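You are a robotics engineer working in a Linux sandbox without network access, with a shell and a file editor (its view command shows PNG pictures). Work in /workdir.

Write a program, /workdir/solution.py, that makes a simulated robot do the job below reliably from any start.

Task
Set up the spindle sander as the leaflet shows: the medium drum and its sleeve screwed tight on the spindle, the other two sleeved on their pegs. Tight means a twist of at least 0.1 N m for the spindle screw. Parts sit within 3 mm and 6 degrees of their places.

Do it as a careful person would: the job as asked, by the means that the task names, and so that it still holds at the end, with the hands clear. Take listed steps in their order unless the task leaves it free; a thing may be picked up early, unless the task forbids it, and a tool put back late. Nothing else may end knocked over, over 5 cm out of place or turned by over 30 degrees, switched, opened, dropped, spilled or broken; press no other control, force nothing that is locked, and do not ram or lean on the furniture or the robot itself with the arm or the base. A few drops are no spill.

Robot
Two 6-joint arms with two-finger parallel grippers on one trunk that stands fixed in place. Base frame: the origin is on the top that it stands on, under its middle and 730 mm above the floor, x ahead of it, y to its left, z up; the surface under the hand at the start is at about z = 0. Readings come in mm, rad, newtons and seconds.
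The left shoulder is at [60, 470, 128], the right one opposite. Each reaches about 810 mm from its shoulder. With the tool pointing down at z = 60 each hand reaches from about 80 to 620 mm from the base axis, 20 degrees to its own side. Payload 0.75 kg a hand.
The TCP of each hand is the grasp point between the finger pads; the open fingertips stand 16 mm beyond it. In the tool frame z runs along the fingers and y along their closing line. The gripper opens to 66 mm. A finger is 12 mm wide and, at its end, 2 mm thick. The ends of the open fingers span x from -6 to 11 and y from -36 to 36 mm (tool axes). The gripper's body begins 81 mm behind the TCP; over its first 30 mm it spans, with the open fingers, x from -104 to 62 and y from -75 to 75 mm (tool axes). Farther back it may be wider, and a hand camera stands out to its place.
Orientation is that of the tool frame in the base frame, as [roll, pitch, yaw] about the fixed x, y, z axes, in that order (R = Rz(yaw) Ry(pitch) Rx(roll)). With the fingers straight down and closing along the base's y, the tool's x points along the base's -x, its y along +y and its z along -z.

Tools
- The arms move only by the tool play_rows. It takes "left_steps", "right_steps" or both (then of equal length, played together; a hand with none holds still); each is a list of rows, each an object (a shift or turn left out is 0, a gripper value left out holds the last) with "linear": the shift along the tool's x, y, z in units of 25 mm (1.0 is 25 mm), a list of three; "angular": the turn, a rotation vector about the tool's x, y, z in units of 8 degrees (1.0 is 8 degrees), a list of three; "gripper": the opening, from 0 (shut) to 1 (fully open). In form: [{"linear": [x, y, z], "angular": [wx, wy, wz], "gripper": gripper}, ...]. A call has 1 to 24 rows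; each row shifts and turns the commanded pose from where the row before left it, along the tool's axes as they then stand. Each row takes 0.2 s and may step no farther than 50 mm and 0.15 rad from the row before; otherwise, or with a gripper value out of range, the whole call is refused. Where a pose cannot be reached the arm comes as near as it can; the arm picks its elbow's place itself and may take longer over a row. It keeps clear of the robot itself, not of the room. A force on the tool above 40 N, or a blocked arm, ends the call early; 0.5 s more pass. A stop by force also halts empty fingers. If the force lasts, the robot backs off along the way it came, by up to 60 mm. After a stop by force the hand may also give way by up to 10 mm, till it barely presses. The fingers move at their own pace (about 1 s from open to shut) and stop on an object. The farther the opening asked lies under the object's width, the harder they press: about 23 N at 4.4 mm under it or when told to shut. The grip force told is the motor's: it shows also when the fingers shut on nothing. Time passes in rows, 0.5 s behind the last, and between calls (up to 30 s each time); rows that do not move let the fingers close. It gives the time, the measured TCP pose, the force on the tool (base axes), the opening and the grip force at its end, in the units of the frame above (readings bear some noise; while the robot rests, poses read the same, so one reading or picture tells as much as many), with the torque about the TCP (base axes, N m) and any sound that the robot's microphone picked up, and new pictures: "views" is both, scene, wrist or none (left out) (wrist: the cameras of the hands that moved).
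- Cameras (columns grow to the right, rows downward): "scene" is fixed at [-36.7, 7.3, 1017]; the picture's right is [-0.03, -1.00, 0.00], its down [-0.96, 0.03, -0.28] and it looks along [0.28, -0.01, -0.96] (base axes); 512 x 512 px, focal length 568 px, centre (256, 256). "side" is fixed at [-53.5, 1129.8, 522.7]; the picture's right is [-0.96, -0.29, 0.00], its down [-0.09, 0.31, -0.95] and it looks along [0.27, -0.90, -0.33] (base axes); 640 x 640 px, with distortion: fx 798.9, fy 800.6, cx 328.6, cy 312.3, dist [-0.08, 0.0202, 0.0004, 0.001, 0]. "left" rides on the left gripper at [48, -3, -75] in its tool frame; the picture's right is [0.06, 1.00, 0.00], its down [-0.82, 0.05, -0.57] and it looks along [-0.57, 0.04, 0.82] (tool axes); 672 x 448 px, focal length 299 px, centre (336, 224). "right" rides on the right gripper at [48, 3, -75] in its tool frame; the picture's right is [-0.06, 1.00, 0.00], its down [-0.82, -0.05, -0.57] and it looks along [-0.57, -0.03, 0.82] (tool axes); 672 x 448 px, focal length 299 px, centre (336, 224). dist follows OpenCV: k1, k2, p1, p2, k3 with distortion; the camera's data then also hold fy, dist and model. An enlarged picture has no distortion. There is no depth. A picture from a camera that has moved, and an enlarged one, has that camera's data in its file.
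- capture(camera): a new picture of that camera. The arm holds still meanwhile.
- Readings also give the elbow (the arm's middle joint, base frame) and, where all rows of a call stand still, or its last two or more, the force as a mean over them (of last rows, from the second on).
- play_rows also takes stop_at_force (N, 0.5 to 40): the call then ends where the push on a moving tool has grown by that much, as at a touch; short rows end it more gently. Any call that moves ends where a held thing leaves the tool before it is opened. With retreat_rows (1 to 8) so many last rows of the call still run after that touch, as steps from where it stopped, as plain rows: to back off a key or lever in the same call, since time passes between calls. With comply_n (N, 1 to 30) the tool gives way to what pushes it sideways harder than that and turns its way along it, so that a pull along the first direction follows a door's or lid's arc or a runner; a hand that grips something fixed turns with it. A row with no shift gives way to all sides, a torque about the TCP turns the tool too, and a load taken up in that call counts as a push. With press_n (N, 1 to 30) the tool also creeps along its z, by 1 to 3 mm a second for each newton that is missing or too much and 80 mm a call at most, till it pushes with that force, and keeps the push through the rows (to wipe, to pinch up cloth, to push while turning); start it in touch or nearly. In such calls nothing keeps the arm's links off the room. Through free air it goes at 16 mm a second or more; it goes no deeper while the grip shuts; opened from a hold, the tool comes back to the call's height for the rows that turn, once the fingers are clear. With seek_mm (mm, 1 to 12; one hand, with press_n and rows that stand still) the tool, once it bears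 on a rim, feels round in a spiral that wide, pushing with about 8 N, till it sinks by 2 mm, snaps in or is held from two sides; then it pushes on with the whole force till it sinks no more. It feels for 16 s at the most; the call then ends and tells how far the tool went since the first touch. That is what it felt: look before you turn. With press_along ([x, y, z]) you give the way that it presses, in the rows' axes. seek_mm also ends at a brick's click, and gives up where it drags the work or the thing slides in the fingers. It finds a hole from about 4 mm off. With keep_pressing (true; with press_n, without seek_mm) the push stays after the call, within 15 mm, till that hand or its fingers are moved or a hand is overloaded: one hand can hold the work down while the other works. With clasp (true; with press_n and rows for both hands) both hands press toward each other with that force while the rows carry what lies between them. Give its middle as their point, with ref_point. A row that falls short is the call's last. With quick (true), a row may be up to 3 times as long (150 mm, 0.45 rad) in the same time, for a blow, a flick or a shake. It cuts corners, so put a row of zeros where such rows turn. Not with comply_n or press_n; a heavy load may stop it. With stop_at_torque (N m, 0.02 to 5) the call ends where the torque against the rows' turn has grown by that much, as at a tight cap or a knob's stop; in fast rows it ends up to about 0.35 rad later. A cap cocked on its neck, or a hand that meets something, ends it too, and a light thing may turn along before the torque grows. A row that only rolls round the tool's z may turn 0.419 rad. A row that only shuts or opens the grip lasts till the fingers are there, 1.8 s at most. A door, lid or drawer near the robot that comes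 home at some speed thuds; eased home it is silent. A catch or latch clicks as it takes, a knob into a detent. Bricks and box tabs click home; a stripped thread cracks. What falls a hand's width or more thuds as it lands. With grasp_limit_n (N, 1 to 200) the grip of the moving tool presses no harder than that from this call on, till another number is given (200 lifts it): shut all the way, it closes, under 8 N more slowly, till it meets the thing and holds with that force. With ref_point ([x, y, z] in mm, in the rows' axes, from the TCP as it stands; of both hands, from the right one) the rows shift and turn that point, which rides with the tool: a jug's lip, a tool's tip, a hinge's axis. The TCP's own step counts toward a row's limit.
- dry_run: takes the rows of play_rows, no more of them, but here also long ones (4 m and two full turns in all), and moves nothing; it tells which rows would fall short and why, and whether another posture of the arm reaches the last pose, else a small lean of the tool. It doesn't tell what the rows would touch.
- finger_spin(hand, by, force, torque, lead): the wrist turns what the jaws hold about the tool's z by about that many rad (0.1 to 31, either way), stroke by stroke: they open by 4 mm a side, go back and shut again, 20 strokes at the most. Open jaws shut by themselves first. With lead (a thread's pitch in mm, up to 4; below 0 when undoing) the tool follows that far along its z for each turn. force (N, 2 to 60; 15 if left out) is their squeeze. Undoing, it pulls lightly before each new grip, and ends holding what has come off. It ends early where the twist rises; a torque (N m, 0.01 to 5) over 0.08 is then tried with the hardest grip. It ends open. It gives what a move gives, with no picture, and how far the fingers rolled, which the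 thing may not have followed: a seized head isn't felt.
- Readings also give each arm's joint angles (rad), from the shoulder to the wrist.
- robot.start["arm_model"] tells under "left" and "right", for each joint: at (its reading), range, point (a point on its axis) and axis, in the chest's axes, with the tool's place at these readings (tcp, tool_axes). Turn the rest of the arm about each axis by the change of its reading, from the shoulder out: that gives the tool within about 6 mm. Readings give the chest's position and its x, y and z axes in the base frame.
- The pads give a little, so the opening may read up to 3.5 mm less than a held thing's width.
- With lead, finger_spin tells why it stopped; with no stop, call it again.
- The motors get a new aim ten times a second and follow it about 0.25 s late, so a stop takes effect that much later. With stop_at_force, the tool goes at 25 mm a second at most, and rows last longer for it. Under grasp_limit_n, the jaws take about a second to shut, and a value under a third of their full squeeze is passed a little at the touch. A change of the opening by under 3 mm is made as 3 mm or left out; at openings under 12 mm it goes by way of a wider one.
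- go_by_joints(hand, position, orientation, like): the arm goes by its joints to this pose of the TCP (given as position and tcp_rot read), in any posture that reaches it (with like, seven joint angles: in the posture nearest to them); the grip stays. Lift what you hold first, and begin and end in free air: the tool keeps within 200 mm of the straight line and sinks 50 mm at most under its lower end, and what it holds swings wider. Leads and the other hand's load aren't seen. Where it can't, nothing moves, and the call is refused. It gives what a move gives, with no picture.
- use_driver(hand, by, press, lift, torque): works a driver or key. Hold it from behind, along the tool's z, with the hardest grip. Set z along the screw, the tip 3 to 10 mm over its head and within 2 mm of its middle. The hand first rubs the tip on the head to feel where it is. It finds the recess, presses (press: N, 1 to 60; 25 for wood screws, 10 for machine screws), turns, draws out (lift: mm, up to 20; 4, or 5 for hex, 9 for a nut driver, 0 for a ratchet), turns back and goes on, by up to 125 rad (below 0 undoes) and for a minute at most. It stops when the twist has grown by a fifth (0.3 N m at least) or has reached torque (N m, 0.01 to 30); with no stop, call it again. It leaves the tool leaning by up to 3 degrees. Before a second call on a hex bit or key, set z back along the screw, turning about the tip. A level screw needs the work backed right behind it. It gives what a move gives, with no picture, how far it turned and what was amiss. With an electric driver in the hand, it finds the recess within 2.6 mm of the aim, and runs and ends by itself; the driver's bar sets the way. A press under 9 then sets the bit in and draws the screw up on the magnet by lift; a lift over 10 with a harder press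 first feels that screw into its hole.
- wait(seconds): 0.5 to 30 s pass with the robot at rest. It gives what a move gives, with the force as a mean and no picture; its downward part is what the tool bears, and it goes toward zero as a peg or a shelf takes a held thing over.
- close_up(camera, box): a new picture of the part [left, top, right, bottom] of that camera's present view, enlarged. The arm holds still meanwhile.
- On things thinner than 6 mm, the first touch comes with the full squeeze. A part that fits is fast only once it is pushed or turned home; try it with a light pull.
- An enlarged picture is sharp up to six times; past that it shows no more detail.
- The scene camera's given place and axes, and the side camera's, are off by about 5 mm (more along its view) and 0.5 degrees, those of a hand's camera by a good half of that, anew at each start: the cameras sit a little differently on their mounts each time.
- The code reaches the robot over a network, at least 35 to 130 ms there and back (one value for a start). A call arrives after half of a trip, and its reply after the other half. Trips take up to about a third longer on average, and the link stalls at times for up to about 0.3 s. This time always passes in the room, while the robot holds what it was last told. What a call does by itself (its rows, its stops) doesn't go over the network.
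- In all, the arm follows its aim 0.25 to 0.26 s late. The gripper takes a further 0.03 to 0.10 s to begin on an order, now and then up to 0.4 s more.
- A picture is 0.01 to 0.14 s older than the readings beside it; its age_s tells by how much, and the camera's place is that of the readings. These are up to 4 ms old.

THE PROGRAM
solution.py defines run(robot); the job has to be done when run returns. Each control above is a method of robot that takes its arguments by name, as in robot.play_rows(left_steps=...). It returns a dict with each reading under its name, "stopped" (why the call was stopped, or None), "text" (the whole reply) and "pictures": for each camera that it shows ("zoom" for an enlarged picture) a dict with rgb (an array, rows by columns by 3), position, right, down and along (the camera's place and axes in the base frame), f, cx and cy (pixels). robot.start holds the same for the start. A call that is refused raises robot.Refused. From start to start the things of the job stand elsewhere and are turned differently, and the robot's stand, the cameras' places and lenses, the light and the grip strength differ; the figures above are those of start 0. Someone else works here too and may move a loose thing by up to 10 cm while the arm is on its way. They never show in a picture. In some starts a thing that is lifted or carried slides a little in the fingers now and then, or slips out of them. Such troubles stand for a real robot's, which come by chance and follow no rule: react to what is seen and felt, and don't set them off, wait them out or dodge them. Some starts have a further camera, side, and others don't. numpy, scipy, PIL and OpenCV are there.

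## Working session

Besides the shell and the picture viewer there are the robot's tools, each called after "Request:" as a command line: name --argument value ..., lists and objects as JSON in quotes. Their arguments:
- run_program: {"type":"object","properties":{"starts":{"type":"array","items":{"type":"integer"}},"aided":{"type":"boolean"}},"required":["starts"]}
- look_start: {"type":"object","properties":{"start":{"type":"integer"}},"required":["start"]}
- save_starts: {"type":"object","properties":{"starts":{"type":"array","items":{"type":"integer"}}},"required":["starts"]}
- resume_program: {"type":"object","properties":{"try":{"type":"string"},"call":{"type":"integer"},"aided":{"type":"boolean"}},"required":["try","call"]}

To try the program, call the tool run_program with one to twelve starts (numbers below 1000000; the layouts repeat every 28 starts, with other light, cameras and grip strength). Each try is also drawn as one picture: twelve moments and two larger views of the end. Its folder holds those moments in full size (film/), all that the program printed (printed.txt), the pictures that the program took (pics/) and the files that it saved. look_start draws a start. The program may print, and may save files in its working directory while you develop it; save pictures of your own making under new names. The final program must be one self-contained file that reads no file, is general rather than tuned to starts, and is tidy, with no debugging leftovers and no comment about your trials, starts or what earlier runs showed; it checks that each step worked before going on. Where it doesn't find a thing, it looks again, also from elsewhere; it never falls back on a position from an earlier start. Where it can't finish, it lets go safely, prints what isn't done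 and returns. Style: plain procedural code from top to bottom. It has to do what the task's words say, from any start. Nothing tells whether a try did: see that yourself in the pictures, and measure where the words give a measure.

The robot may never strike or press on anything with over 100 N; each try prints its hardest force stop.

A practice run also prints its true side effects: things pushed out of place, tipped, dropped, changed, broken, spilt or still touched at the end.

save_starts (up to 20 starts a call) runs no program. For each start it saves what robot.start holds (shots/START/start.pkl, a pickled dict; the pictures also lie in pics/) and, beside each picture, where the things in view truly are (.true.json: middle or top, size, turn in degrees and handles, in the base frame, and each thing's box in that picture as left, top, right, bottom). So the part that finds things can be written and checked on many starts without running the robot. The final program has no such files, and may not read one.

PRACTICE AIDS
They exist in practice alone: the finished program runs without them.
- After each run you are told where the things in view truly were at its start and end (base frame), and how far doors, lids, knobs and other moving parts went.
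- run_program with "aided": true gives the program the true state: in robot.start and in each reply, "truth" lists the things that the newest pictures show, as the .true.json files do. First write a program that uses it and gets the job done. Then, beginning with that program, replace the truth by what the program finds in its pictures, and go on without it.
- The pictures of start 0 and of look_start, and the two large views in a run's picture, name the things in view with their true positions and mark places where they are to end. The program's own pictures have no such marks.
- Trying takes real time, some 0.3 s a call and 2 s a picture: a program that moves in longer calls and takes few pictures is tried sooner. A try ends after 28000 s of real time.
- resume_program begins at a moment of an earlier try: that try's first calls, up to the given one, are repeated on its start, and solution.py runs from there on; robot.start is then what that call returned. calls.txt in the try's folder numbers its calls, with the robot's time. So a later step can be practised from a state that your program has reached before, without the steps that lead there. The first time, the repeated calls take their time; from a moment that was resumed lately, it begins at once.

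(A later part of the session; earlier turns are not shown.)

```bash
cd /workdir && cat src/a_const.py src/k_job.py
```

```text
"""Sets up the spindle sander as its leaflet shows.

The scene camera maps the bench. Each arm is then calibrated against the sander, and every part is
picked and fitted by matching its known outline in the hand's camera. Lengths are in mm and angles in
rad. A pose is a 4 x 4 matrix in the base frame. A part's origin is the middle of its lower end, with z
along its axis. The sander's origin is where the spindle meets the table's top, with x toward the pegs.
"""
from itertools import product
from types import SimpleNamespace as Record

import cv2
import numpy as np
from scipy.optimize import least_squares
from scipy.spatial.transform import Rotation

UP = np.array([0.0, 0.0, 1.0])
DEG = np.pi / 180
UPRIGHT = np.cos(2.5 * DEG)

# The arms.
HANDS = ('left', 'right')
SIDE = {'left': 1, 'right': -1}
SHOULDER = {'left': np.array([60.0, 470.0, 128.0]), 'right': np.array([60.0, -470.0, 128.0])}
UPPER_ARM, FOREARM, HAND_LENGTH, ELBOW_BEND = 305.94, 300.0, 199.7, 0.1974
JOINT_LOW = np.array([-1.6, -1.2, 0.42, -2.6, 0.3, -2.95])
JOINT_HIGH = np.array([2.2, 1.15, 2.8, 2.6, 2.12, 2.95])
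JOINT_SWEEP = np.array([500, 500, 400, 250, 250, 250])
RUN_UP = np.array([0.017, -0.03, -0.03, -0.024, 0.02, 0.02])
FULL_OPENING, PAD_GIVE = 66.0, 0.4
FINGER_TIP = np.array([3.0, 0.0, 16.2])
PARKED = np.array([170.0, 0.0, 200.0])
OFFSET_DOUBT = np.array([0.015, 0.02, 0.03, 0.04, 0.04, 0.04])
MOUNT_DOUBT = np.array([0.004, 0.006, 0.004])
SANDER_DOUBT = np.array([10, 10, 10, 0.04, 0.04, 0.03])

# The hand's shape. A finger's sections: way back from its end, its span in x and its faces beyond the opening.
FINGER_SECTIONS = ((0, -2, 8, 0, 2), (12, -6, 10, 1, 8), (25, -11, 13, 2, 14), (40, -16, 16, 4, 21),
                   (58, -20, 20, 4, 29), (78, -24, 24, 4, 36))
HAND_BLOCKS = (((-24, -75, -111), (24, 75, -81), (3, 7, 2)), ((32, -20, -100), (66, 20, -66), (3, 3, 2)),
               ((-110, -25, -135), (-45, 25, -96), (4, 3, 2)), ((-40, -40, -175), (40, 40, -125), (3, 3, 2)))
LINK_RADIUS, POLE_RADIUS, POLE_TOP, FOOT_RADIUS, FOOT_TOP = 50.0, 45.0, 900.0, 110.0, 40.0
TURRET_RADIUS, TURRET_TOP = 80.0, 300.0
FINGER_END_POINTS, SURFACES = 16, 4
AWKWARD, REST_NEAR = 9.0, np.array([280.0, 0.0, 0.0])
HEADINGS = np.arange(0, 360, 15) * DEG
ROUGH_LEANS = np.array([-30, -20, -12, -6, 0, 6, 12, 20, 30, 45]) * DEG

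# The sander.
TABLE_HALF, TABLE_UNDER = (85.0, 80.0), -7.2
HOLE_RADIUS, HOLE_FLOOR = 31.0, -8.0
SPINDLE_RADIUS, SPINDLE_TOP, DRUM_TOP = 6.35, 70.5, 67.0
PLATE_TOP, PLATE_END, PLATE_HALF, PAD_TOP, SANDER_FOOT = -55.0, 180.5, 70.0, -53.8, -69.5
LARGE_PEG, SMALL_PEG, PEG_TOP = (137.6, 32.05), (137.6, -45.3), -5.0
LARGE_PAD, SMALL_PAD, SANDER_WEIGHT = 30.2, 17.15, (20.0, 0.0, -50.0)

# The bench and the board that the things stand on.
BENCH_MIDDLE, BENCH_HALF, WORK_HALF, TILE = np.array([350.0, 0.0, 0.0]), (375, 600), (310, 540), 300
BOARD_HALF, BOARD_TOP, SANDER_LEVEL = (160.0, 400.0), 12.0, 82.0
STANDS, STAND_RADIUS = {'washer': (35, 190, 8), 'throat ring': (29, 275, 10), 'screw': (-35, 185, 14)}, 12
TOOL_BLOCK, BLOCK_HALF, BLOCK_TOP, DRIVER_HALF = (100, -340, 0), (35, 52.5), 70, (25, 27)
RIGHT_WALL, BACK_WALL = -612, 380
LEAFLET_FOOT, LEAFLET_LEAN, LEAFLET_HALF, LEAFLET_HEIGHT = 202, 27 * DEG, 210, 297

# Where the hands look for a lost part, in the sander's frame and in the board's.
BESIDE_SANDER = ((0, 125), (0, -125), (-130, 0), (150, 0))
ROUND_BOARD = ((130, 330), (-120, 460), (-230, 220), (150, 0), (-230, -220), (-120, -460), (170, -330))

# Brightness, redness and yellowness of each material against the bench: the usual values and their spread.
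TINT = np.float32([[1 / 3, 1, 0], [1 / 3, -1, 1], [1 / 3, 0, -1]])
COLOURS = {'black': ((-1.0, -0.19, -0.3), (0.6, 0.1, 0.12)), 'steel': ((0.1, -0.17, -0.27), (0.8, 0.09, 0.1)),
           'red': ((-0.9, 0.68, -0.05), (1.0, 0.2, 0.2)), 'yellow': ((0.0, 0.03, 1.1), (0.7, 0.15, 0.35)),
           'brass': ((0.1, 0.0, 0.52), (0.8, 0.16, 0.2)), 'brown': ((-0.7, 0.13, 0.28), (0.7, 0.09, 0.11)),
           'blue': ((-0.8, -0.55, -0.8), (1.0, 0.18, 0.25))}
COLOUR_NOISE = 0.02

# The leeway that a part's pose has while it is matched to a picture, by how it rests.
UPRIGHT_DOUBT = [5, 5, 1, 0.002, 0.002, 0.002]
LYING_DOUBT = [1, 5, 5, 0.1, 0.02, 0.002]
LEANING_DOUBT = [3, 3, 3, 0.15, 0.15, 0.002]

# The parts, in the leaflet's order. r, bore and h: radii and height. rim and mouth: their chamfers. The tool's
# point pad grips the axis at the height grip. On the sander a part enters at the level entry and rests at
# seat, while the fingers stay above the level stop.
TALL = dict(pad=(3, 0, 8), grip=57.5, stop=PAD_TOP)
DRUM = dict(TALL, bore=6.9, h=70.0, rim=2.0, mouth=1.0, colour='black', squeeze=14)
SLEEVE = dict(TALL, h=69.0, rim=0.3, mouth=0.4, squeeze=8)
FLAT = dict(pad=FINGER_TIP, rim=0.85, mouth=0.95, squeeze=200)
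PARTS = {
    'washer': Record(**FLAT, r=21.5, bore=6.85, h=5.0, colour='steel', grip=-0.5,
                     seat=(0, 0, HOLE_FLOOR), entry=SPINDLE_TOP, stop=-5.0),
    'medium drum': Record(**DRUM, r=19.05, seat=(0, 0, HOLE_FLOOR + 5), entry=SPINDLE_TOP),
    'medium sleeve': Record(**SLEEVE, r=21.5, bore=19.6, colour='red', seat=(0, 0, HOLE_FLOOR + 5), entry=DRUM_TOP),
    'throat ring': Record(**FLAT, r=30.0, bore=23.0, h=8.0, colour='yellow', grip=2.5,
                          seat=(0, 0, HOLE_FLOOR), entry=DRUM_TOP, stop=0.0),
    'clamp disc': Record(**FLAT, r=17.0, bore=3.45, h=9.0, colour='brass', grip=2.5,
                         seat=(0, 0, DRUM_TOP), entry=SPINDLE_TOP, stop=DRUM_TOP),
    'screw': Record(pad=(4, 0, 13), r=5.5, bore=0.0, h=24.0, rim=0.7, mouth=0.0, colour='steel', grip=21.4, squeeze=200,
                    seat=(0, 0, DRUM_TOP + 9 - 20), entry=DRUM_TOP + 9, stop=DRUM_TOP + 15),
    'large drum': Record(**DRUM, r=25.4, seat=(*LARGE_PEG, PAD_TOP), entry=PEG_TOP),
    'small drum': Record(**DRUM, r=12.7, seat=(*SMALL_PEG, PAD_TOP), entry=PEG_TOP),
    'large sleeve': Record(**SLEEVE, r=27.85, bore=25.95, colour='brown', seat=(*LARGE_PEG, PAD_TOP),
                           entry=PAD_TOP + 70),
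    'small sleeve': Record(**SLEEVE, r=15.15, bore=13.25, colour='blue', seat=(*SMALL_PEG, PAD_TOP),
                           entry=PAD_TOP + 70),
}

# The electric screwdriver. Its origin is the bit's tip, and its black patches face along x. It runs when pressed.
DRIVER = Record(pad=(3, 0, 3), grip=178.0, r=21.0, h=220.0, squeeze=200)
THINGS = {**PARTS, 'driver': DRIVER}
HANDLE_LOW, HANDLE_ROUND, PATCH_HALF, PATCH_LOW, PATCH_TOP = 113.3, 6.3, 13.0, 127.7, 192.3
NOSE_RADIUS, NOSE_LOW, SHAFT_RADIUS, BIT_RADIUS, BIT_TOP, POINT_TOP = 14.0, 94.7, 3.3, 3.0, 24.0, 5.0
SOCKET_RADIUS, SOCKET_DEPTH = 4.9, 64.0
DRIVER_LEAN, DRIVER_OPENING, DRIVER_PRESS = -76 * DEG, 54, 10
METALS = ('steel', 'brass')
SHANK_RADIUS, SHANK_LENGTH, HEAD_FACE, HEAD_RECESS, DISC_RECESS = 2.9, 20.0, 4.42, 2.88, 4.25
SCREW_TILT, SCREW_LOOSE, SEATED = 81.5 * DEG, 6.0, 3.0


# ---------------------------------------------------------------- the job

def new_cell(robot):
    """What is known of the bench. Till it is mapped, things are taken to stand in its middle."""
    board = frame(origin=BENCH_MIDDLE + BOARD_TOP * UP)
    return Record(robot=robot, arms=[new_arm(robot, hand) for hand in HANDS], mapped=False,
                  camera=as_picture(robot.start['pictures']['scene']), scene_shift=np.zeros(3),
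                  board=board, sander=shifted(board, -SANDER_FOOT * UP), stand=stand_on(board), driver=None,
                  leaflet=None, parts={}, fitted=[], shunned=[], misses={name: [] for name in PARTS})


def check_seat(cell, arm, name):
    """Looks whether a part rests on its seat and notes where it is. Returns whether it does."""
    pose, height = find_on_post(cell, arm, name)
    if -SEATED < height < SEATED + (SCREW_LOOSE if name == 'screw' else 2 * (PARTS[name].h > 30)):
        cell.fitted.append(name)
        cell.parts.pop(name, None)
    elif pose is not None:
        cell.parts.setdefault(name, pose)
    return name in cell.fitted


def search(cell, name):
    """Looks for a part with the scene camera, then with the hands' cameras. Returns whether it was found."""
    survey(cell, name)
    if name in cell.parts:
        offset = middle_of(name, invert(seat_pose(cell.sander, name)) @ cell.parts[name])
        if np.hypot(*offset[:2]) > 25:
            return True
    seat = carry(cell.sander, [*PARTS[name].seat[:2], 0])
    beside = sorted(carry(cell.sander, [(x, y, SANDER_FOOT) for x, y in BESIDE_SANDER]), key=lambda place: -place[0])
    for place in [seat, *beside, *carry(cell.board, [(x, y, 0) for x, y in ROUND_BOARD])]:
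        arm, view = viewpoint(cell, place)
        if view is not None and bring_hand(cell, arm, view):
            if place is seat and check_seat(cell, arm, name):
                return True
            if name not in cell.parts:
                pic = snap(arm, place, 120 if place is seat else 0)
                cell.parts.update(spot_parts(cell, pic, [name], 0.22, name))
                best = max(DBG.choices, key=lambda c: c[0], default=(0, 0, np.eye(4)))  #DBG
                log('  search', show('search', pic, [(invert(pic.view) @ best[2], lambda e: part_edges(name, e), True)]), place.round(), np.sort([c[0] for c in DBG.choices])[::-1][:3])  #DBG
        if name in cell.parts:
            return True
    return False


def move(cell, name, away_from=None):
    """Takes a part one move on: to its seat or to a better place. Returns False if there is no way to take it."""
    plan = approach(cell, name, away_from)
    if plan is None:
        cell.misses[name].append(middle_of(name, cell.parts.pop(name)))
        return True
    if plan.cost == np.inf:
        return False
    arm = plan.arm
    if not pick(cell, arm, name, plan.pose, plan.tool):
        return True
    for attempt in range(3 if plan.rest is None else 0):
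        measure_grasp(arm)
        lean = np.arctan2(-arm.grasp[0, 2], -arm.grasp[2, 2])
        cost, seat = best_seat(cell, solids_of(cell), arm, name, arm.grasp)
        if cost == np.inf or all(abs(lean - usual) > 6 * DEG for usual, _ in fitting_leans(name)):
            break
        if fit_on(cell, arm, name, seat):
            check_seat(cell, arm, name)
            return True
        if not holding(arm, name):
            break
        shun(cell, arm, seat @ invert(arm.grasp))
        rise(arm, max(PARTS[name].entry + 35 - held_on(arm, cell.sander, name)[2, 3], 20), cell.sander[:3, 2])
        if attempt == 1:
            survey(cell)
    put_down(cell, arm, plan.rest)
    return True


def clear_round(cell, place, but=None):
    """Moves away one of the parts that stand close to a place. Returns False if none can be."""
    gaps = {name: np.linalg.norm(middle_of(name, pose) - place) for name, pose in cell.parts.items() if name != but}
    return any(move(cell, name, place) for name in sorted(gaps, key=gaps.get)[:2] if gaps[name] < 130)


def install(cell, name):
    """Gets a part from wherever it is onto its seat. Returns whether it rests there."""
    for attempt in range(16):
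        log('=====', name, attempt, DBG.t)  #DBG
        if name not in cell.parts and not (search(cell, name) or search(cell, name)):
            return False
        if not (name in cell.fitted or move(cell, name) or clear_round(cell, middle_of(name, cell.parts[name]), name)):
            return False
        if name in cell.fitted:
            return True
    return False


def run(robot):
    cell = new_cell(robot)
    steps = [*list(PARTS)[:6], 'tighten', *list(PARTS)[6:]]
    cell, steps = dev_start(cell, steps)  #DBG
    try:
        ready = cell.mapped or any(survey(cell) and calibrate(cell) for attempt in range(3))
        dump(cell, 'ready')  #DBG
        while ready and steps and (tighten(cell) if steps[0] == 'tighten' else install(cell, steps[0])):
            dump(cell, steps[0])  #DBG
            steps.pop(0)
    except robot.Refused as refusal:
        print('A move was refused:', refusal)
    for arm in cell.arms:
        if arm.held:
            put_down(cell, arm)
        park(cell, arm)
    print('Not done: ' + ', '.join(steps) if steps else 'The sander is set up.')
```

```bash
cd /workdir && cat src/i_work.py
```

```text
# ---------------------------------------------------------------- picking and fitting

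def miss_of(arm, goal, point):
    """The way from a point of the tool to where the goal pose has it."""
    return carry(goal, point) - carry(tool_now(arm), point)


def sink(arm, goal, point, axis=UP, push=5):
    """Lowers the tool along an axis to a pose or till it pushes with that force. Returns how far it stays short."""
    free = arm.force @ axis
    beyond = max(-2.5, (goal - tool_aimed(arm))[:3, 3] @ axis)
    for step in range(10):
        if not go_straight(arm, shifted(goal, -beyond * axis), 6):
            break
        short = -miss_of(arm, goal, point) @ axis
        log('   sink', round(beyond, 1), round(short, 1), arm.force)  #DBG
        if short < 0.7 or arm.force @ axis - free > push or beyond > 12:
            break
        lag = arm.aim - arm.trim - arm.q
        arm.trim = arm.trim + 0.35 * np.clip(lag, -0.012, 0.012) * [0, 1, 0, 0, 0, 0]
        beyond += np.clip(0.4 * short, 1, 3)
    return -miss_of(arm, goal, point) @ axis


def rise(arm, height, axis=UP, step=12):
    """Lifts the tool along an axis, as far as the arm reaches. Returns whether the move ran to its end."""
    tool = tool_aimed(arm)
    return go_straight(arm, shifted(tool, min(height, max(headroom(arm.hand, tool, axis), 10)) * axis), step)


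def holding(arm, name):
    if name == 'screw':
        return SHANK_RADIUS < arm.width < PARTS[name].h + 3
    return -5 < arm.width - 2 * THINGS[name].r < 2


def shift_of(name, old, new):
    """How far a part's ends have moved between two poses."""
    ends = [[0, 0, 0], [0, 0, max(PARTS[name].h, PARTS[name].r)]]
    a, b = carry(old, ends), carry(new, ends)
    return min(np.linalg.norm(a - other, axis=1).max() for other in ([b, b[::-1]] if PARTS[name].h > 30 else [b]))


def look_over(cell, arm, name):
    """Updates the map from a hand's camera. Returns how far things round the named part stood off it, or None."""
    part, seen = PARTS[name], spot_parts(cell, snap(arm), loose_names(cell), 0.45)
    expected = seen.pop(name, cell.parts[name])
    pose = find_part(arm, name, expected, 12, 0.7)
    if pose is None:
        pic = snap(arm, middle_of(name, expected), np.hypot(part.r, part.h / 2) + 45)
        on_sander = foot_level(name, expected) > BOARD_TOP + 11
        pose = spot_parts(cell, pic, [name], 0.25, name if on_sander else None).get(name)
        log('  over', show('over', pic, [(invert(pic.view) @ (expected if pose is None else pose), lambda e: part_edges(name, e), True)]), np.sort([c[0] for c in DBG.choices])[::-1][:3])  #DBG
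    if pose is not None:
        seen[name] = pose
    log('  shifts', {n: round(shift_of(n, cell.parts[n], p)) for n, p in seen.items() if n in cell.parts})  #DBG
    shifts = [shift_of(other, cell.parts[other], pose) if other in cell.parts else np.inf
              for other, pose in seen.items() if np.linalg.norm(pose[:3, 3] - expected[:3, 3]) < 130]
    cell.parts.update(seen)
    return max(shifts) if name in seen else None


def viewpoint(cell, place):
    """The arm and the tool's pose from which a camera looks down on a place most easily. The pose may be None."""
    solids, shape, choices = solids_of(cell), hand_shape(FULL_OPENING), []
    for arm in cell.arms:
        for heading in heading_from(arm.hand, place) + np.arange(-90, 91, 30) * DEG:
            for slant in np.array([12, 25, 38, 50]) * DEG:
                tool = camera_over(arm, place, heading, slant, 250)
                choices.append((pose_cost(solids, arm.hand, tool, (-25, 0), shape) + 2 * slant, arm, tool))
    cost, arm, tool = min(choices, key=lambda choice: choice[0])
    return arm, tool if cost < np.inf else None


def bring_hand(cell, arm, tool):
    """Parks the other arm and takes this one's open hand to a pose. Returns whether it got there."""
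    for other in cell.arms:
        if other is not arm:
            park(cell, other)
    return travel(cell, arm, tool, FULL_OPENING)


def approach(cell, name, away_from):
    """Brings a hand over a part. Returns the plan for it, or None if the part is not where the map has it."""
    for attempt in range(5):
        plan = plan_move(cell, name, away_from)
        if plan.cost < np.inf:
            log('plan', name, round(plan.cost, 1), plan.arm.hand, round(plan.lean / DEG), DBG.t, '' if plan.rest is None else plan.rest[:3, 2:].T.ravel())  #DBG
            arm, view = plan.arm, look_pose(solids_of(cell, but=name), plan.arm.hand, plan.tool)
        else:
            log('no plan', name)  #DBG
            arm, view = viewpoint(cell, middle_of(name, cell.parts[name]))
            if view is None or attempt:
                break
        if not bring_hand(cell, arm, view):
            shun(cell, arm, plan.tool if plan.cost < np.inf else view)
            continue
        shift = look_over(cell, arm, name)
        if shift is None:
            return None
        if shift < 7 and plan.cost < np.inf:
            break
    return plan


def reach_for(arm, name, pose, tool):
    """Guides the open fingers round a part. Returns its pose as last seen, or None if they did not get there."""
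    part, way = PARTS[name], way_out(tool)
    top = carry(pose, [[0, 0, 0], [0, 0, part.h]])[:, 2].max() + part.r * np.hypot(*pose[:2, 2])
    hover = top + 9 - tip_level(tool)
    grasp, leeway = invert(pose) @ tool, [1.0, 2.0] if name == 'screw' else [2.0, min(2.0, 31.2 - part.r)]
    for height, reach in ((hover + 25, 9), (hover, 4)):
        if not come_down(arm, shifted(tool, min(height, headroom(arm.hand, tool, way)) * way), 0.9):
            return None
        pose = find_part(arm, name, pose, reach)
        if pose is None:
            return None
        tool = off_the_ground(name, pose, pose @ grasp)
    set_opening(arm, opening_for(name))
    for attempt in range(6):
        miss = miss_of(arm, tool, part.pad)
        log('  pick miss', np.array([miss @ np.cross(way, tool[:3, 1]), miss @ tool[:3, 1], miss @ way + hover]))  #DBG
        if abs(miss @ tool[:3, 1]) < leeway[1] and abs(miss @ np.cross(way, tool[:3, 1])) < leeway[0]:
            break
        if not come_down(arm, shifted(tool, hover * way)):
            return None
    short = sink(arm, tool, part.pad, way)
    log('  at grasp', miss_of(arm, tool, part.pad), arm.force, DBG.t)  #DBG
    return pose if short < 3 else None


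def pick(cell, arm, name, pose, tool):
    """Takes a part with the planned grasp. Returns whether the hand holds it, lifted."""
    pose = reach_for(arm, name, pose, tool)
    if pose is not None:
        set_opening(arm, 0, grasp_limit_n=PARTS[name].squeeze)
        log('  width', round(arm.width - 2 * PARTS[name].r, 1), DBG.reply[arm.hand + '_gripper_force'])  #DBG
        if holding(arm, name):
            arm.held, arm.grasp = name, invert(tool_now(arm)) @ pose
            if abs(arm.grasp[1, 2]) < 0.2:
                arm.grasp = frame(about_y(np.arctan2(arm.grasp[0, 2], arm.grasp[2, 2])), arm.grasp[:3, 3] * [1, 0, 1])
            del cell.parts[name]
            rise(arm, 100, pose[:3, 2] if pose[2, 2] > 0.99 else UP)
            if holding(arm, name):
                return True
        arm.held = None
        set_opening(arm, opening_for(name))
    shun(cell, arm, tool)
    rise(arm, 80, way_out(tool))
    return False


def put_down(cell, arm, rest=None):
    """Sets the held part down in that pose or, failing that, wherever is easiest, and lets it go."""
    name = arm.held
    if name in PARTS and holding(arm, name) and abs(arm.grasp[1, 2]) < 0.3:
        measure_grasp(arm)
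    for attempt in range(4):
        solids = solids_of(cell)
        if not holding(arm, name):
            break
        if rest is None or rest_cost(solids, arm.hand, name, arm.grasp, rest) == np.inf:
            choices = [(extra + rest_cost(solids, arm.hand, name, arm.grasp, pose), pose)
                       for extra, group in rest_choices(cell, solids, name) for pose in group]
            rest = min(choices, key=lambda choice: choice[0])[1]
        tool = off_the_ground(name, rest, rest @ invert(arm.grasp))
        log('put down', name, rest[:3, 3], rest[:3, 2], rest_cost(solids, arm.hand, name, arm.grasp, rest))  #DBG
        if travel(cell, arm, shifted(tool, 50 * UP)) and come_down(arm, shifted(tool, 12 * UP), 0.9):
            sink(arm, shifted(tool, -3 * UP), THINGS[name].pad, push=4)
            rest = shifted(rest, (tool_now(arm) @ arm.grasp - rest)[:3, 3] * [1, 1, 0])
            if name in PARTS:
                cell.parts[name] = rest
            else:
                cell.driver = rest
            break
        shun(cell, arm, tool)
        rise(arm, 40)
        rest = None
    arm.held = None
    set_opening(arm, opening_for(name))
    rise(arm, 100)


def tool_for(arm, seat):
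    """The tool's pose that puts the held part on a seat while turning it as little as can be."""
    axes = tool_aimed(arm)[:3, :3] @ arm.grasp[:3, :3]
    return frame(swing(axes[:, 2], seat[:3, 2]) @ axes, seat[:3, 3]) @ invert(arm.grasp)


def sight(cell, arm, sander, reach, entered=False):
    """The sander's pose from a new picture; None if that is unclear or the held part has turned or gone."""
    pic, axis = snap(arm), arm.grasp[:3, 2]
    if not holding(arm, arm.held):
        return None
    if entered and arm.held.endswith('sleeve'):
        known = top_unmoved(arm, pic)
    else:
        known = grasp_unchanged(arm, pic) or measure_grasp(arm)
    if not known or angle_between(axis, arm.grasp[:3, 2]) > 8 * DEG:
        return None
    pic.held = arm.held, invert(arm.mount) @ arm.grasp
    return find_sander(cell, pic, sander, reach)


def held_on(arm, sander, name):
    """The held part's pose over its seat, with heights counted as on the sander."""
    return invert(seat_pose(sander, name, 0)) @ tool_now(arm) @ arm.grasp


def enter(cell, arm, name):
    """Guides the held part's lower end over its post. Returns the sander's pose as last seen, or None on failure."""
    part, sander = PARTS[name], cell.sander
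    for attempt, (height, gain, reach) in enumerate([(20, 1.0, 24), (9, 0.8, 6)] + [(4.5, 0.6, 0)] * 14, -2):
        if not come_down(arm, tool_for(arm, seat_pose(sander, name, part.entry + height)), gain):
            return None
        sander = sight(cell, arm, sander, reach)
        if sander is None:
            return None
        miss = np.hypot(*held_on(arm, sander, name)[:2, 3])
        if attempt >= 0: over = held_on(arm, sander, name); log(' hover', over[:3, 3] - part.entry * UP, over[:2, 2] / DEG, arm.force)  #DBG
        if attempt > 1 and miss > 8:
            return None
        if attempt >= 0 and miss < 0.7 + 0.05 * attempt:
            level = max(release_level(name, arm.grasp), part.entry - 6)
            sink(arm, tool_for(arm, seat_pose(sander, name, level)), arm.grasp[:3, 3], sander[:3, 2])
            sander = sight(cell, arm, sander, 0, entered=True)
            if sander is not None: over = held_on(arm, sander, name); log(' entered', over[:3, 3] - part.entry * UP, over[:2, 2] / DEG, arm.force)  #DBG
            if sander is None or held_on(arm, sander, name)[2, 3] < min(level + 3.2, part.entry - 0.5):
                return sander
    return None


def fit_on(cell, arm, name, seat):
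    """Carries the held part to a pose on its seat and lets it go there. Returns whether it got that far."""
    part, axis = PARTS[name], cell.sander[:3, 2]
    above = shifted(seat, (part.entry + 35 - release_level(name, arm.grasp)) * axis) @ invert(arm.grasp)
    sander = enter(cell, arm, name) if travel(cell, arm, above) else None
    if sander is None:
        return False
    level = release_level(name, arm.grasp)
    goal, free = tool_for(arm, seat_pose(sander, name, level)), arm.force @ axis
    if held_on(arm, sander, name)[2, 3] > level + 10:
        if not go_straight(arm, shifted(goal, 6 * axis), 5, stop_at_force=18) or arm.force @ axis > free + 6.5:
            log('JAM', free, arm.force)  #DBG
            return False
    short = sink(arm, goal, arm.grasp[:3, 3], axis)
    over = held_on(arm, sander, name); log(' down', round(short, 1), over[:3, 3] - part.seat[2] * UP, over[:2, 2] / DEG, arm.force)  #DBG
    if short > 8:
        return False
    set_opening(arm, 2 * part.r + 6)
    arm.held = None
    tip = carry(invert(sander) @ tool_now(arm), FINGER_TIP)
    rise(arm, max(part.entry, part.seat[2] + part.h) + 25 - tip[2], axis)
    return True
```

```bash
cd /workdir && ./lgs 047_start153 "screw" "zzzz" 170 | head -70; echo ------; ./lgs 047_start154 "screw" "zzzz" 170 | head -50
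```

```text
===== screw 0 586.8
plan screw 10.6 right -90 586.8 [  0.     0.99   0.15 392.66 -51.53  14.87]
  part screw 86 0.76 [397.95 -54.43  16.53] [-0.36 -0.98 -0.11] [ 0.95 -0.28  0.15] [0.76 0.7 ]
  shifts {'screw': 4}
  part screw 87 0.83 [398.84 -52.89  17.68] [ 3.11 -1.24  1.04] [ 0.95 -0.27  0.16] [0.83 0.82]
  part screw 88 0.81 [398.85 -53.34  17.48] [ 0.01 -0.45 -0.2 ] [ 0.95 -0.27  0.15] [0.8  0.81]
  pick miss [-0.53 -1.7   2.23]
  at grasp [-0.18  1.28  0.21] [-0.7 -0.8  1.5] 610.9
  width -1.2 24.4
  held screw 89 0.75 [-2.77 -0.28 -1.23] [-0.63  0.58  0.  ] y -0.05
put down screw [392.66 -51.53  14.87] [0.   0.99 0.15] 1.0117876656497655
===== screw 1 637.8
plan screw 3.7 left -50 637.8 
  part screw 90 0.81 [390.98 -43.56  15.82] [-0.71 -0.72 -0.82] [0.02 0.99 0.16] [0.8  0.81]
  shifts {'screw': 4}
  part screw 91 0.78 [391.72 -44.77  16.98] [-1.92 -4.26  0.34] [0.02 0.99 0.16] [0.76 0.78]
  part screw 92 0.88 [392.69 -44.25  17.84] [0.97 0.52 0.86] [0.01 0.99 0.16] [0.87 0.88]
  pick miss [ 0.09  1.25 -0.1 ]
  at grasp [-0.68 -0.69  0.08] [-0.3  0.   0.8] 668.9
  width -1.2 24.1
  held screw 93 0.89 [-0.34 -0.41 -0.47] [-1.29 -1.06  0.  ] y 0.07
  sander 94 1.0 70 [-3.72 -1.74  1.01] [-0.13  0.09 -0.63]
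DROP screw 23.4 690.5
===== screw 2 696.6
sander [1.   0.55 0.48]
  scores screw [ 11. 189. -99.  84.  18.] [  11.  246. -131.   93.  100.] [   7.  214. -273.   17.   15.]
survey 705.5 large sleeve [ 312. -341.   46.  100.] small sleeve [ 213. -286.   47.  100.] large drum [ 431. -137.   47.  100.] small drum [498.   0.  35. 100.]
  sander 95 0.98 155 [-0.57  0.47  0.12] [0.18 0.04 0.25]
  post screw 96 0.34 [1.01 0.75 4.49] [0.24 0.34 0.34 0.29 0.14] True
  search 97 [ 212. -132.   80.] [0.12 0.05 0.04]
  search 98 [ 339. -121.   14.] [0.12 0.03 0.02]
  search 99 [ 226. -261.    9.] [0.1 0.1 0.1]
  search 100 [202.  18.  11.] [0.03 0.02 0.02]
  search 101 [  90. -142.    6.] [0.09 0.05 0.04]
  search 102 [499. 285.  12.] [-0.   -0.   -0.07]
  search 103 [256. 428.  12.] [0.03 0.02 0.02]
  search 104 [134. 194.  12.] [0.02 0.02 0.02]
  search 105 [503. -45.  12.] [0.19 0.03 0.02]
  search 106 [ 112. -246.   12.] [0.13 0.06 0.04]
  search 107 [ 210. -491.   12.] [0.04 0.04 0.03]
  search 108 [ 506. -376.   12.] [0.36 0.1  0.08]
plan screw 9.4 left 90 857.2 [ -0.    -0.99   0.15 357.72  74.08  14.87]
  part screw 109 0.01 [481.99 216.27  17.17] [ 6.16 13.14  0.53] [ 0.81 -0.57  0.15] [0.   0.01]
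  over 110 [0.03 0.02 0.02]
  shifts {}
===== screw 3 878.5
sander [1.   0.55 0.48]
  scores screw [  11.  246. -131.   93.  100.] [   7.  214. -273.   17.   15.] [   5.  250. -133.   89. -100.]
survey 898.6 large sleeve [ 312. -341.   46.  100.] small sleeve [ 213. -286.   47.  100.] large drum [ 431. -137.   47.  100.] small drum [498.   0.  35. 100.]
  sander 111 0.97 152 [-0.23  0.26 -0.48] [0.17 0.06 0.16]
  post screw 112 0.29 [1.14 0.72 4.62] [0.17 0.29 0.29 0.17 0.24] True
  search 113 [ 212. -132.   80.] [0.21 0.11 0.06]
  search 114 [ 339. -121.   14.] [0.04 0.01 0.01]
  search 115 [ 226. -261.    9.] [0.19 0.15 0.09]
  search 116 [202.  18.  11.] [0.03 0.02 0.02]
  search 117 [  90. -142.    6.] [0.08 0.03 0.02]
  search 118 [499. 285.  12.] [-0.04 -0.06 -0.08]
  search 119 [256. 428.  12.] [0.02 0.02 0.02]
  search 120 [134. 194.  12.] [0.02 0.02 0.02]
  search 121 [503. -45.  12.] [0.17 0.04 0.02]
  search 122 [ 112. -246.   12.] [0.12 0.04 0.03]
  search 123 [ 210. -491.   12.] [0.04 0.03 0.03]
  search 124 [ 506. -376.   12.] [0.2  0.12 0.12]
sander [1.   0.55 0.46]
  scores screw [  11.  246. -131.   93.  100.] [   7.  215. -274.   17.   15.] [   5.  166. -104.   83.   18.]
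survey 1060.9 large sleeve [ 312. -341.   46.  100.] small sleeve [ 213. -286.   47.  100.] large drum [ 431. -137.   47.  100.] small drum [498.   0.  35. 100.]
  sander 125 0.98 155 [-0.58  0.35  0.75] [0.26 0.05 0.22]
  post screw 126 0.32 [ 0.43  0.69 -0.35] [0.32 0.25 0.27 0.22 0.2 ] True
  search 127 [ 212. -132.   80.] [0.15 0.14 0.07]
  search 128 [ 339. -121.   14.] [0.11 0.02 0.01]
------
===== screw 0 616.7
plan screw 4.5 left -50 616.7 
  part screw 85 0.75 [330.58 140.52  15.  ] [ 0.98  2.7  -1.65] [0.85 0.5  0.17] [0.75 0.74]
  shifts {'screw': 3}
  part screw 86 0.76 [331.18 140.47  15.41] [ 1.59  2.66 -1.24] [0.85 0.5  0.17] [0.76 0.76]
  part screw 87 0.77 [330.77 140.24  15.64] [-0.41 -0.23  0.23] [0.85 0.51 0.17] [0.77 0.77]
  pick miss [0.61 1.36 1.21]
  at grasp [0.16 0.25 0.04] [0.8 0.8 3.7] 648.2
  width -1.4 27.9
  held screw 88 0.86 [ 1.04 -0.11 -0.39] [-0.45 -0.62 -0.  ] y 0.05
  sander 89 1.0 113 [-0.13  0.99 -0.05] [-0.13 -0.01  0.17]
DROP screw 22.8 673.1
===== screw 1 679.0
sander [1.   1.   0.55]
  scores screw [  31.  342. -150.   31.   15.] [   7.  272. -254.   17.   15.] [  7. 222. -29.   5.  15.]
survey 688.3 small sleeve [ 268. -269.   46.  100.] large sleeve [ 452. -298.   46.  100.] large drum [ 308. -338.   47.  100.] small drum [ 351. -266.   47.  100.] screw
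plan screw 29.5 right 30 688.3 [ -0.99   0.     0.15 314.03 176.49  14.87]
  part screw 90 0.81 [ 339.28 -150.99   31.11] [-3.14 -0.98  0.38] [-0.44 -0.89  0.15] [0.81 0.44]
  shifts {'screw': 4}
  part screw 91 0.86 [ 339.25 -151.18   31.66] [-3.18 -1.17  0.92] [-0.44 -0.89  0.15] [0.86 0.35]
  part screw 92 0.64 [ 339.49 -151.19   31.4 ] [ 0.25 -0.   -0.26] [-0.43 -0.89  0.15] [0.64 0.33]
  pick miss [-3.66 -0.2  -0.98]
  pick miss [ 4.93 -2.16  5.39]
  pick miss [1.66 0.79 0.82]
  pick miss [-0.4  -0.87  1.52]
  at grasp [-1.74 -0.59 -0.95] [-0.9 -2.8  8.9] 731.8
  width -8.1 28.0
shun right
===== screw 2 737.1
plan screw 36.2 right -75 737.1 [ -0.49  -0.86   0.15 508.8  -52.64  14.87]
  part screw 93 0.18 [ 338.09 -140.56   33.47] [-1.2  10.43  2.36] [-0.5  -0.85  0.15] [0.18 0.1 ]
  over 94 [0.01 0.01 0.  ]
  shifts {}
===== screw 3 744.1
sander [1.   1.   0.55]
  scores screw [   8.  272. -254.   17.   15.] [  7. 222. -24.   5.  15.] [   6.  364.  -64.   89. -100.]
survey 755.2 small sleeve [ 268. -269.   46.  100.] large sleeve [ 452. -298.   46.  100.] large drum [ 308. -338.   47.  100.] small drum [ 350. -266.   47.  100.]
  sander 95 1.0 148 [ 0.01 -0.12 -0.64] [ 0.05  0.11 -0.26]
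  post screw 96 0.25 [-0.62 -0.84 -0.09] [0.25 0.25 0.24 0.17 0.12] True
  search 97 [343. -37.  81.] [0.04 0.02 0.02]
  search 98 [469. -37.  12.] [0.14 0.06 0.03]
  search 99 [ 344. -187.   12.] [0.15 0.08 0.05]
  search 100 [344.  93.  11.] [0.03 0.02 0.02]
  search 101 [219. -37.  11.] [0.09 0.08 0.06]
  search 102 [512. 247.  12.] [-0.    0.   -0.06]
  search 103 [262. 376.  12.] [0.03 0.02 0.02]
  search 104 [152. 136.  12.] [ 0.05  0.   -0.  ]
  search 105 [533. -83.  12.] [0.07 0.04 0.03]
  search 106 [ 154. -304.   12.] [0.06 0.06 0.04]
  search 107 [ 264. -544.   12.] [-0.   -0.01 -0.05]
```

```bash
cd /workdir && ls runs/047_start153 | head -30; ls runs/047_start153/*.png runs/047_start153/*.jpg 2>/dev/null | head -80 | tr '\n' ' '; ls runs/047_start154 | tr '\n' ' ' | cut -c1-1500
```

```text
bench1060.pkl
bench11.pkl
bench1218.pkl
bench1398.pkl
bench1553.pkl
bench517.pkl
bench705.pkl
bench898.pkl
calls.txt
clamp_disc.pkl
d001.pkl
d001_sander.jpg
d002.pkl
d002_sander.jpg
d003.pkl
d003_sander.jpg
d004.pkl
d004_sander.jpg
d005.pkl
d005_sander.jpg
d006.pkl
d006_sander.jpg
d007.pkl
d007_sander.jpg
d008.pkl
d008_sander.jpg
d009.pkl
d009_sander.jpg
d010.pkl
d010_sander.jpg
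runs/047_start153/d001_sander.jpg runs/047_start153/d002_sander.jpg runs/047_start153/d003_sander.jpg runs/047_start153/d004_sander.jpg runs/047_start153/d005_sander.jpg runs/047_start153/d006_sander.jpg runs/047_start153/d007_sander.jpg runs/047_start153/d008_sander.jpg runs/047_start153/d009_sander.jpg runs/047_start153/d010_sander.jpg runs/047_start153/d011_part.jpg runs/047_start153/d012_part.jpg runs/047_start153/d013_part.jpg runs/047_start153/d014_part.jpg runs/047_start153/d015_held.jpg runs/047_start153/d016_sander.jpg runs/047_start153/d017_sander.jpg runs/047_start153/d018_sander.jpg runs/047_start153/d019_sander.jpg runs/047_start153/d020_sander.jpg runs/047_start153/d021_sander.jpg runs/047_start153/d022_held.jpg runs/047_start153/d023_held.jpg runs/047_start153/d024_held.jpg runs/047_start153/d025_part.jpg runs/047_start153/d026_part.jpg runs/047_start153/d027_part.jpg runs/047_start153/d028_held.jpg runs/047_start153/d029_sander.jpg runs/047_start153/d030_sander.jpg runs/047_start153/d031_sander.jpg runs/047_start153/d032_sander.jpg runs/047_start153/d033_sander.jpg runs/047_start153/d034_sander.jpg runs/047_start153/d035_post.jpg runs/047_start153/d036_part.jpg runs/047_start153/d037_part.jpg runs/047_start153/d038_part.jpg runs/047_start153/d039_part.jpg runs/047_start153/d040_held.jpg runs/047_start153/d041_sander.jpg runs/047_start153/d042_held.jpg runs/047_start153/d043_sander.jpg runs/047_start153/d044_sander.jpg runs/047_start153/d045_sander.jpg runs/047_start153/d046_sander.jpg runs/047_start153/d047_sander.jpg runs/047_start153/d048_sander.jpg runs/047_start153/d049_post.jpg runs/047_start153/d050_part.jpg runs/047_start153/d051_part.jpg runs/047_start153/d052_part.jpg runs/047_start153/d053_part.jpg runs/047_start153/d054_held.jpg runs/047_start153/d055_sander.jpg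 runs/047_start153/d056_sander.jpg runs/047_start153/d057_sander.jpg runs/047_start153/d058_sander.jpg runs/047_start153/d059_sander.jpg runs/047_start153/d060_post.jpg runs/047_start153/d061_part.jpg runs/047_start153/d062_part.jpg runs/047_start153/d063_part.jpg runs/047_start153/d064_part.jpg runs/047_start153/d065_held.jpg runs/047_start153/d066_sander.jpg runs/047_start153/d067_held.jpg runs/047_start153/d068_sander.jpg runs/047_start153/d069_sander.jpg runs/047_start153/d070_sander.jpg runs/047_start153/d071_sander.jpg runs/047_start153/d072_post.jpg runs/047_start153/d073_sander.jpg runs/047_start153/d074_post.jpg runs/047_start153/d075_part.jpg runs/047_start153/d076_part.jpg runs/047_start153/d077_part.jpg runs/047_start153/d078_held.jpg runs/047_start153/d079_sander.jpg runs/047_start153/d080_sander.jpg bench12.pkl bench337.pkl bench479.pkl bench688.pkl bench755.pkl bench929.pkl calls.txt clamp_disc.pkl d001.pkl d001_sander.jpg d002.pkl d002_sander.jpg d003.pkl d003_sander.jpg d004.pkl d004_sander.jpg d005.pkl d005_sander.jpg d006.pkl d006_sander.jpg d007.pkl d007_sander.jpg d008.pkl d008_sander.jpg d009.pkl d009_sander.jpg d010.pkl d010_sander.jpg d011.pkl d011_part.jpg d012.pkl d012_part.jpg d013.pkl d013_part.jpg d014.pkl d014_held.jpg d015.pkl d015_sander.jpg d016.pkl d016_sander.jpg d017.pkl d017_sander.jpg d018.pkl d018_sander.jpg d019.pkl d019_held.jpg d020.pkl d020_sander.jpg d021.pkl d021_sander.jpg d022.pkl d022_sander.jpg d023.pkl d023_sander.jpg d024.pkl d024_sander.jpg d025.pkl d025_post.jpg d026.pkl d026_part.jpg d027.pkl d027_part.jpg d028.pkl d028_part.jpg d029.pkl d029_held.jpg d030.pkl d030_sander.jpg d031.pkl d031_sander.jpg d032.pkl d032_sander.jpg d033.pkl d033_sander.jpg d034.pkl d034_sander.jpg d035.pkl d035_sander.jpg d036.pkl d036_sander.jpg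 d037.pkl d037_sander.jpg d038.pkl d038_sander.jpg d039.pkl d039_post.jpg d040.pkl d040_part.jpg d041.pkl d041_part.jpg d042.pkl d042_part.jpg d043.pkl d043_part.jpg d044.pkl d044_held.jpg d045.pkl d045_sander.jpg d046.pkl d046_part.jpg d047.pkl d047_part.jpg d048.pkl d048_part.jpg d049.pkl d049_held.jpg d050.pkl d050_sander.jpg d051.pkl d051_sander.jpg d052.pkl d052_sander.jpg d053.pkl d053_sander.jpg d054.pkl d054_sander.jpg d055.pkl d055_sander.jpg d056.pkl d056_sander.jpg d057.pkl d057_post.jpg d058.pkl d058_p
```

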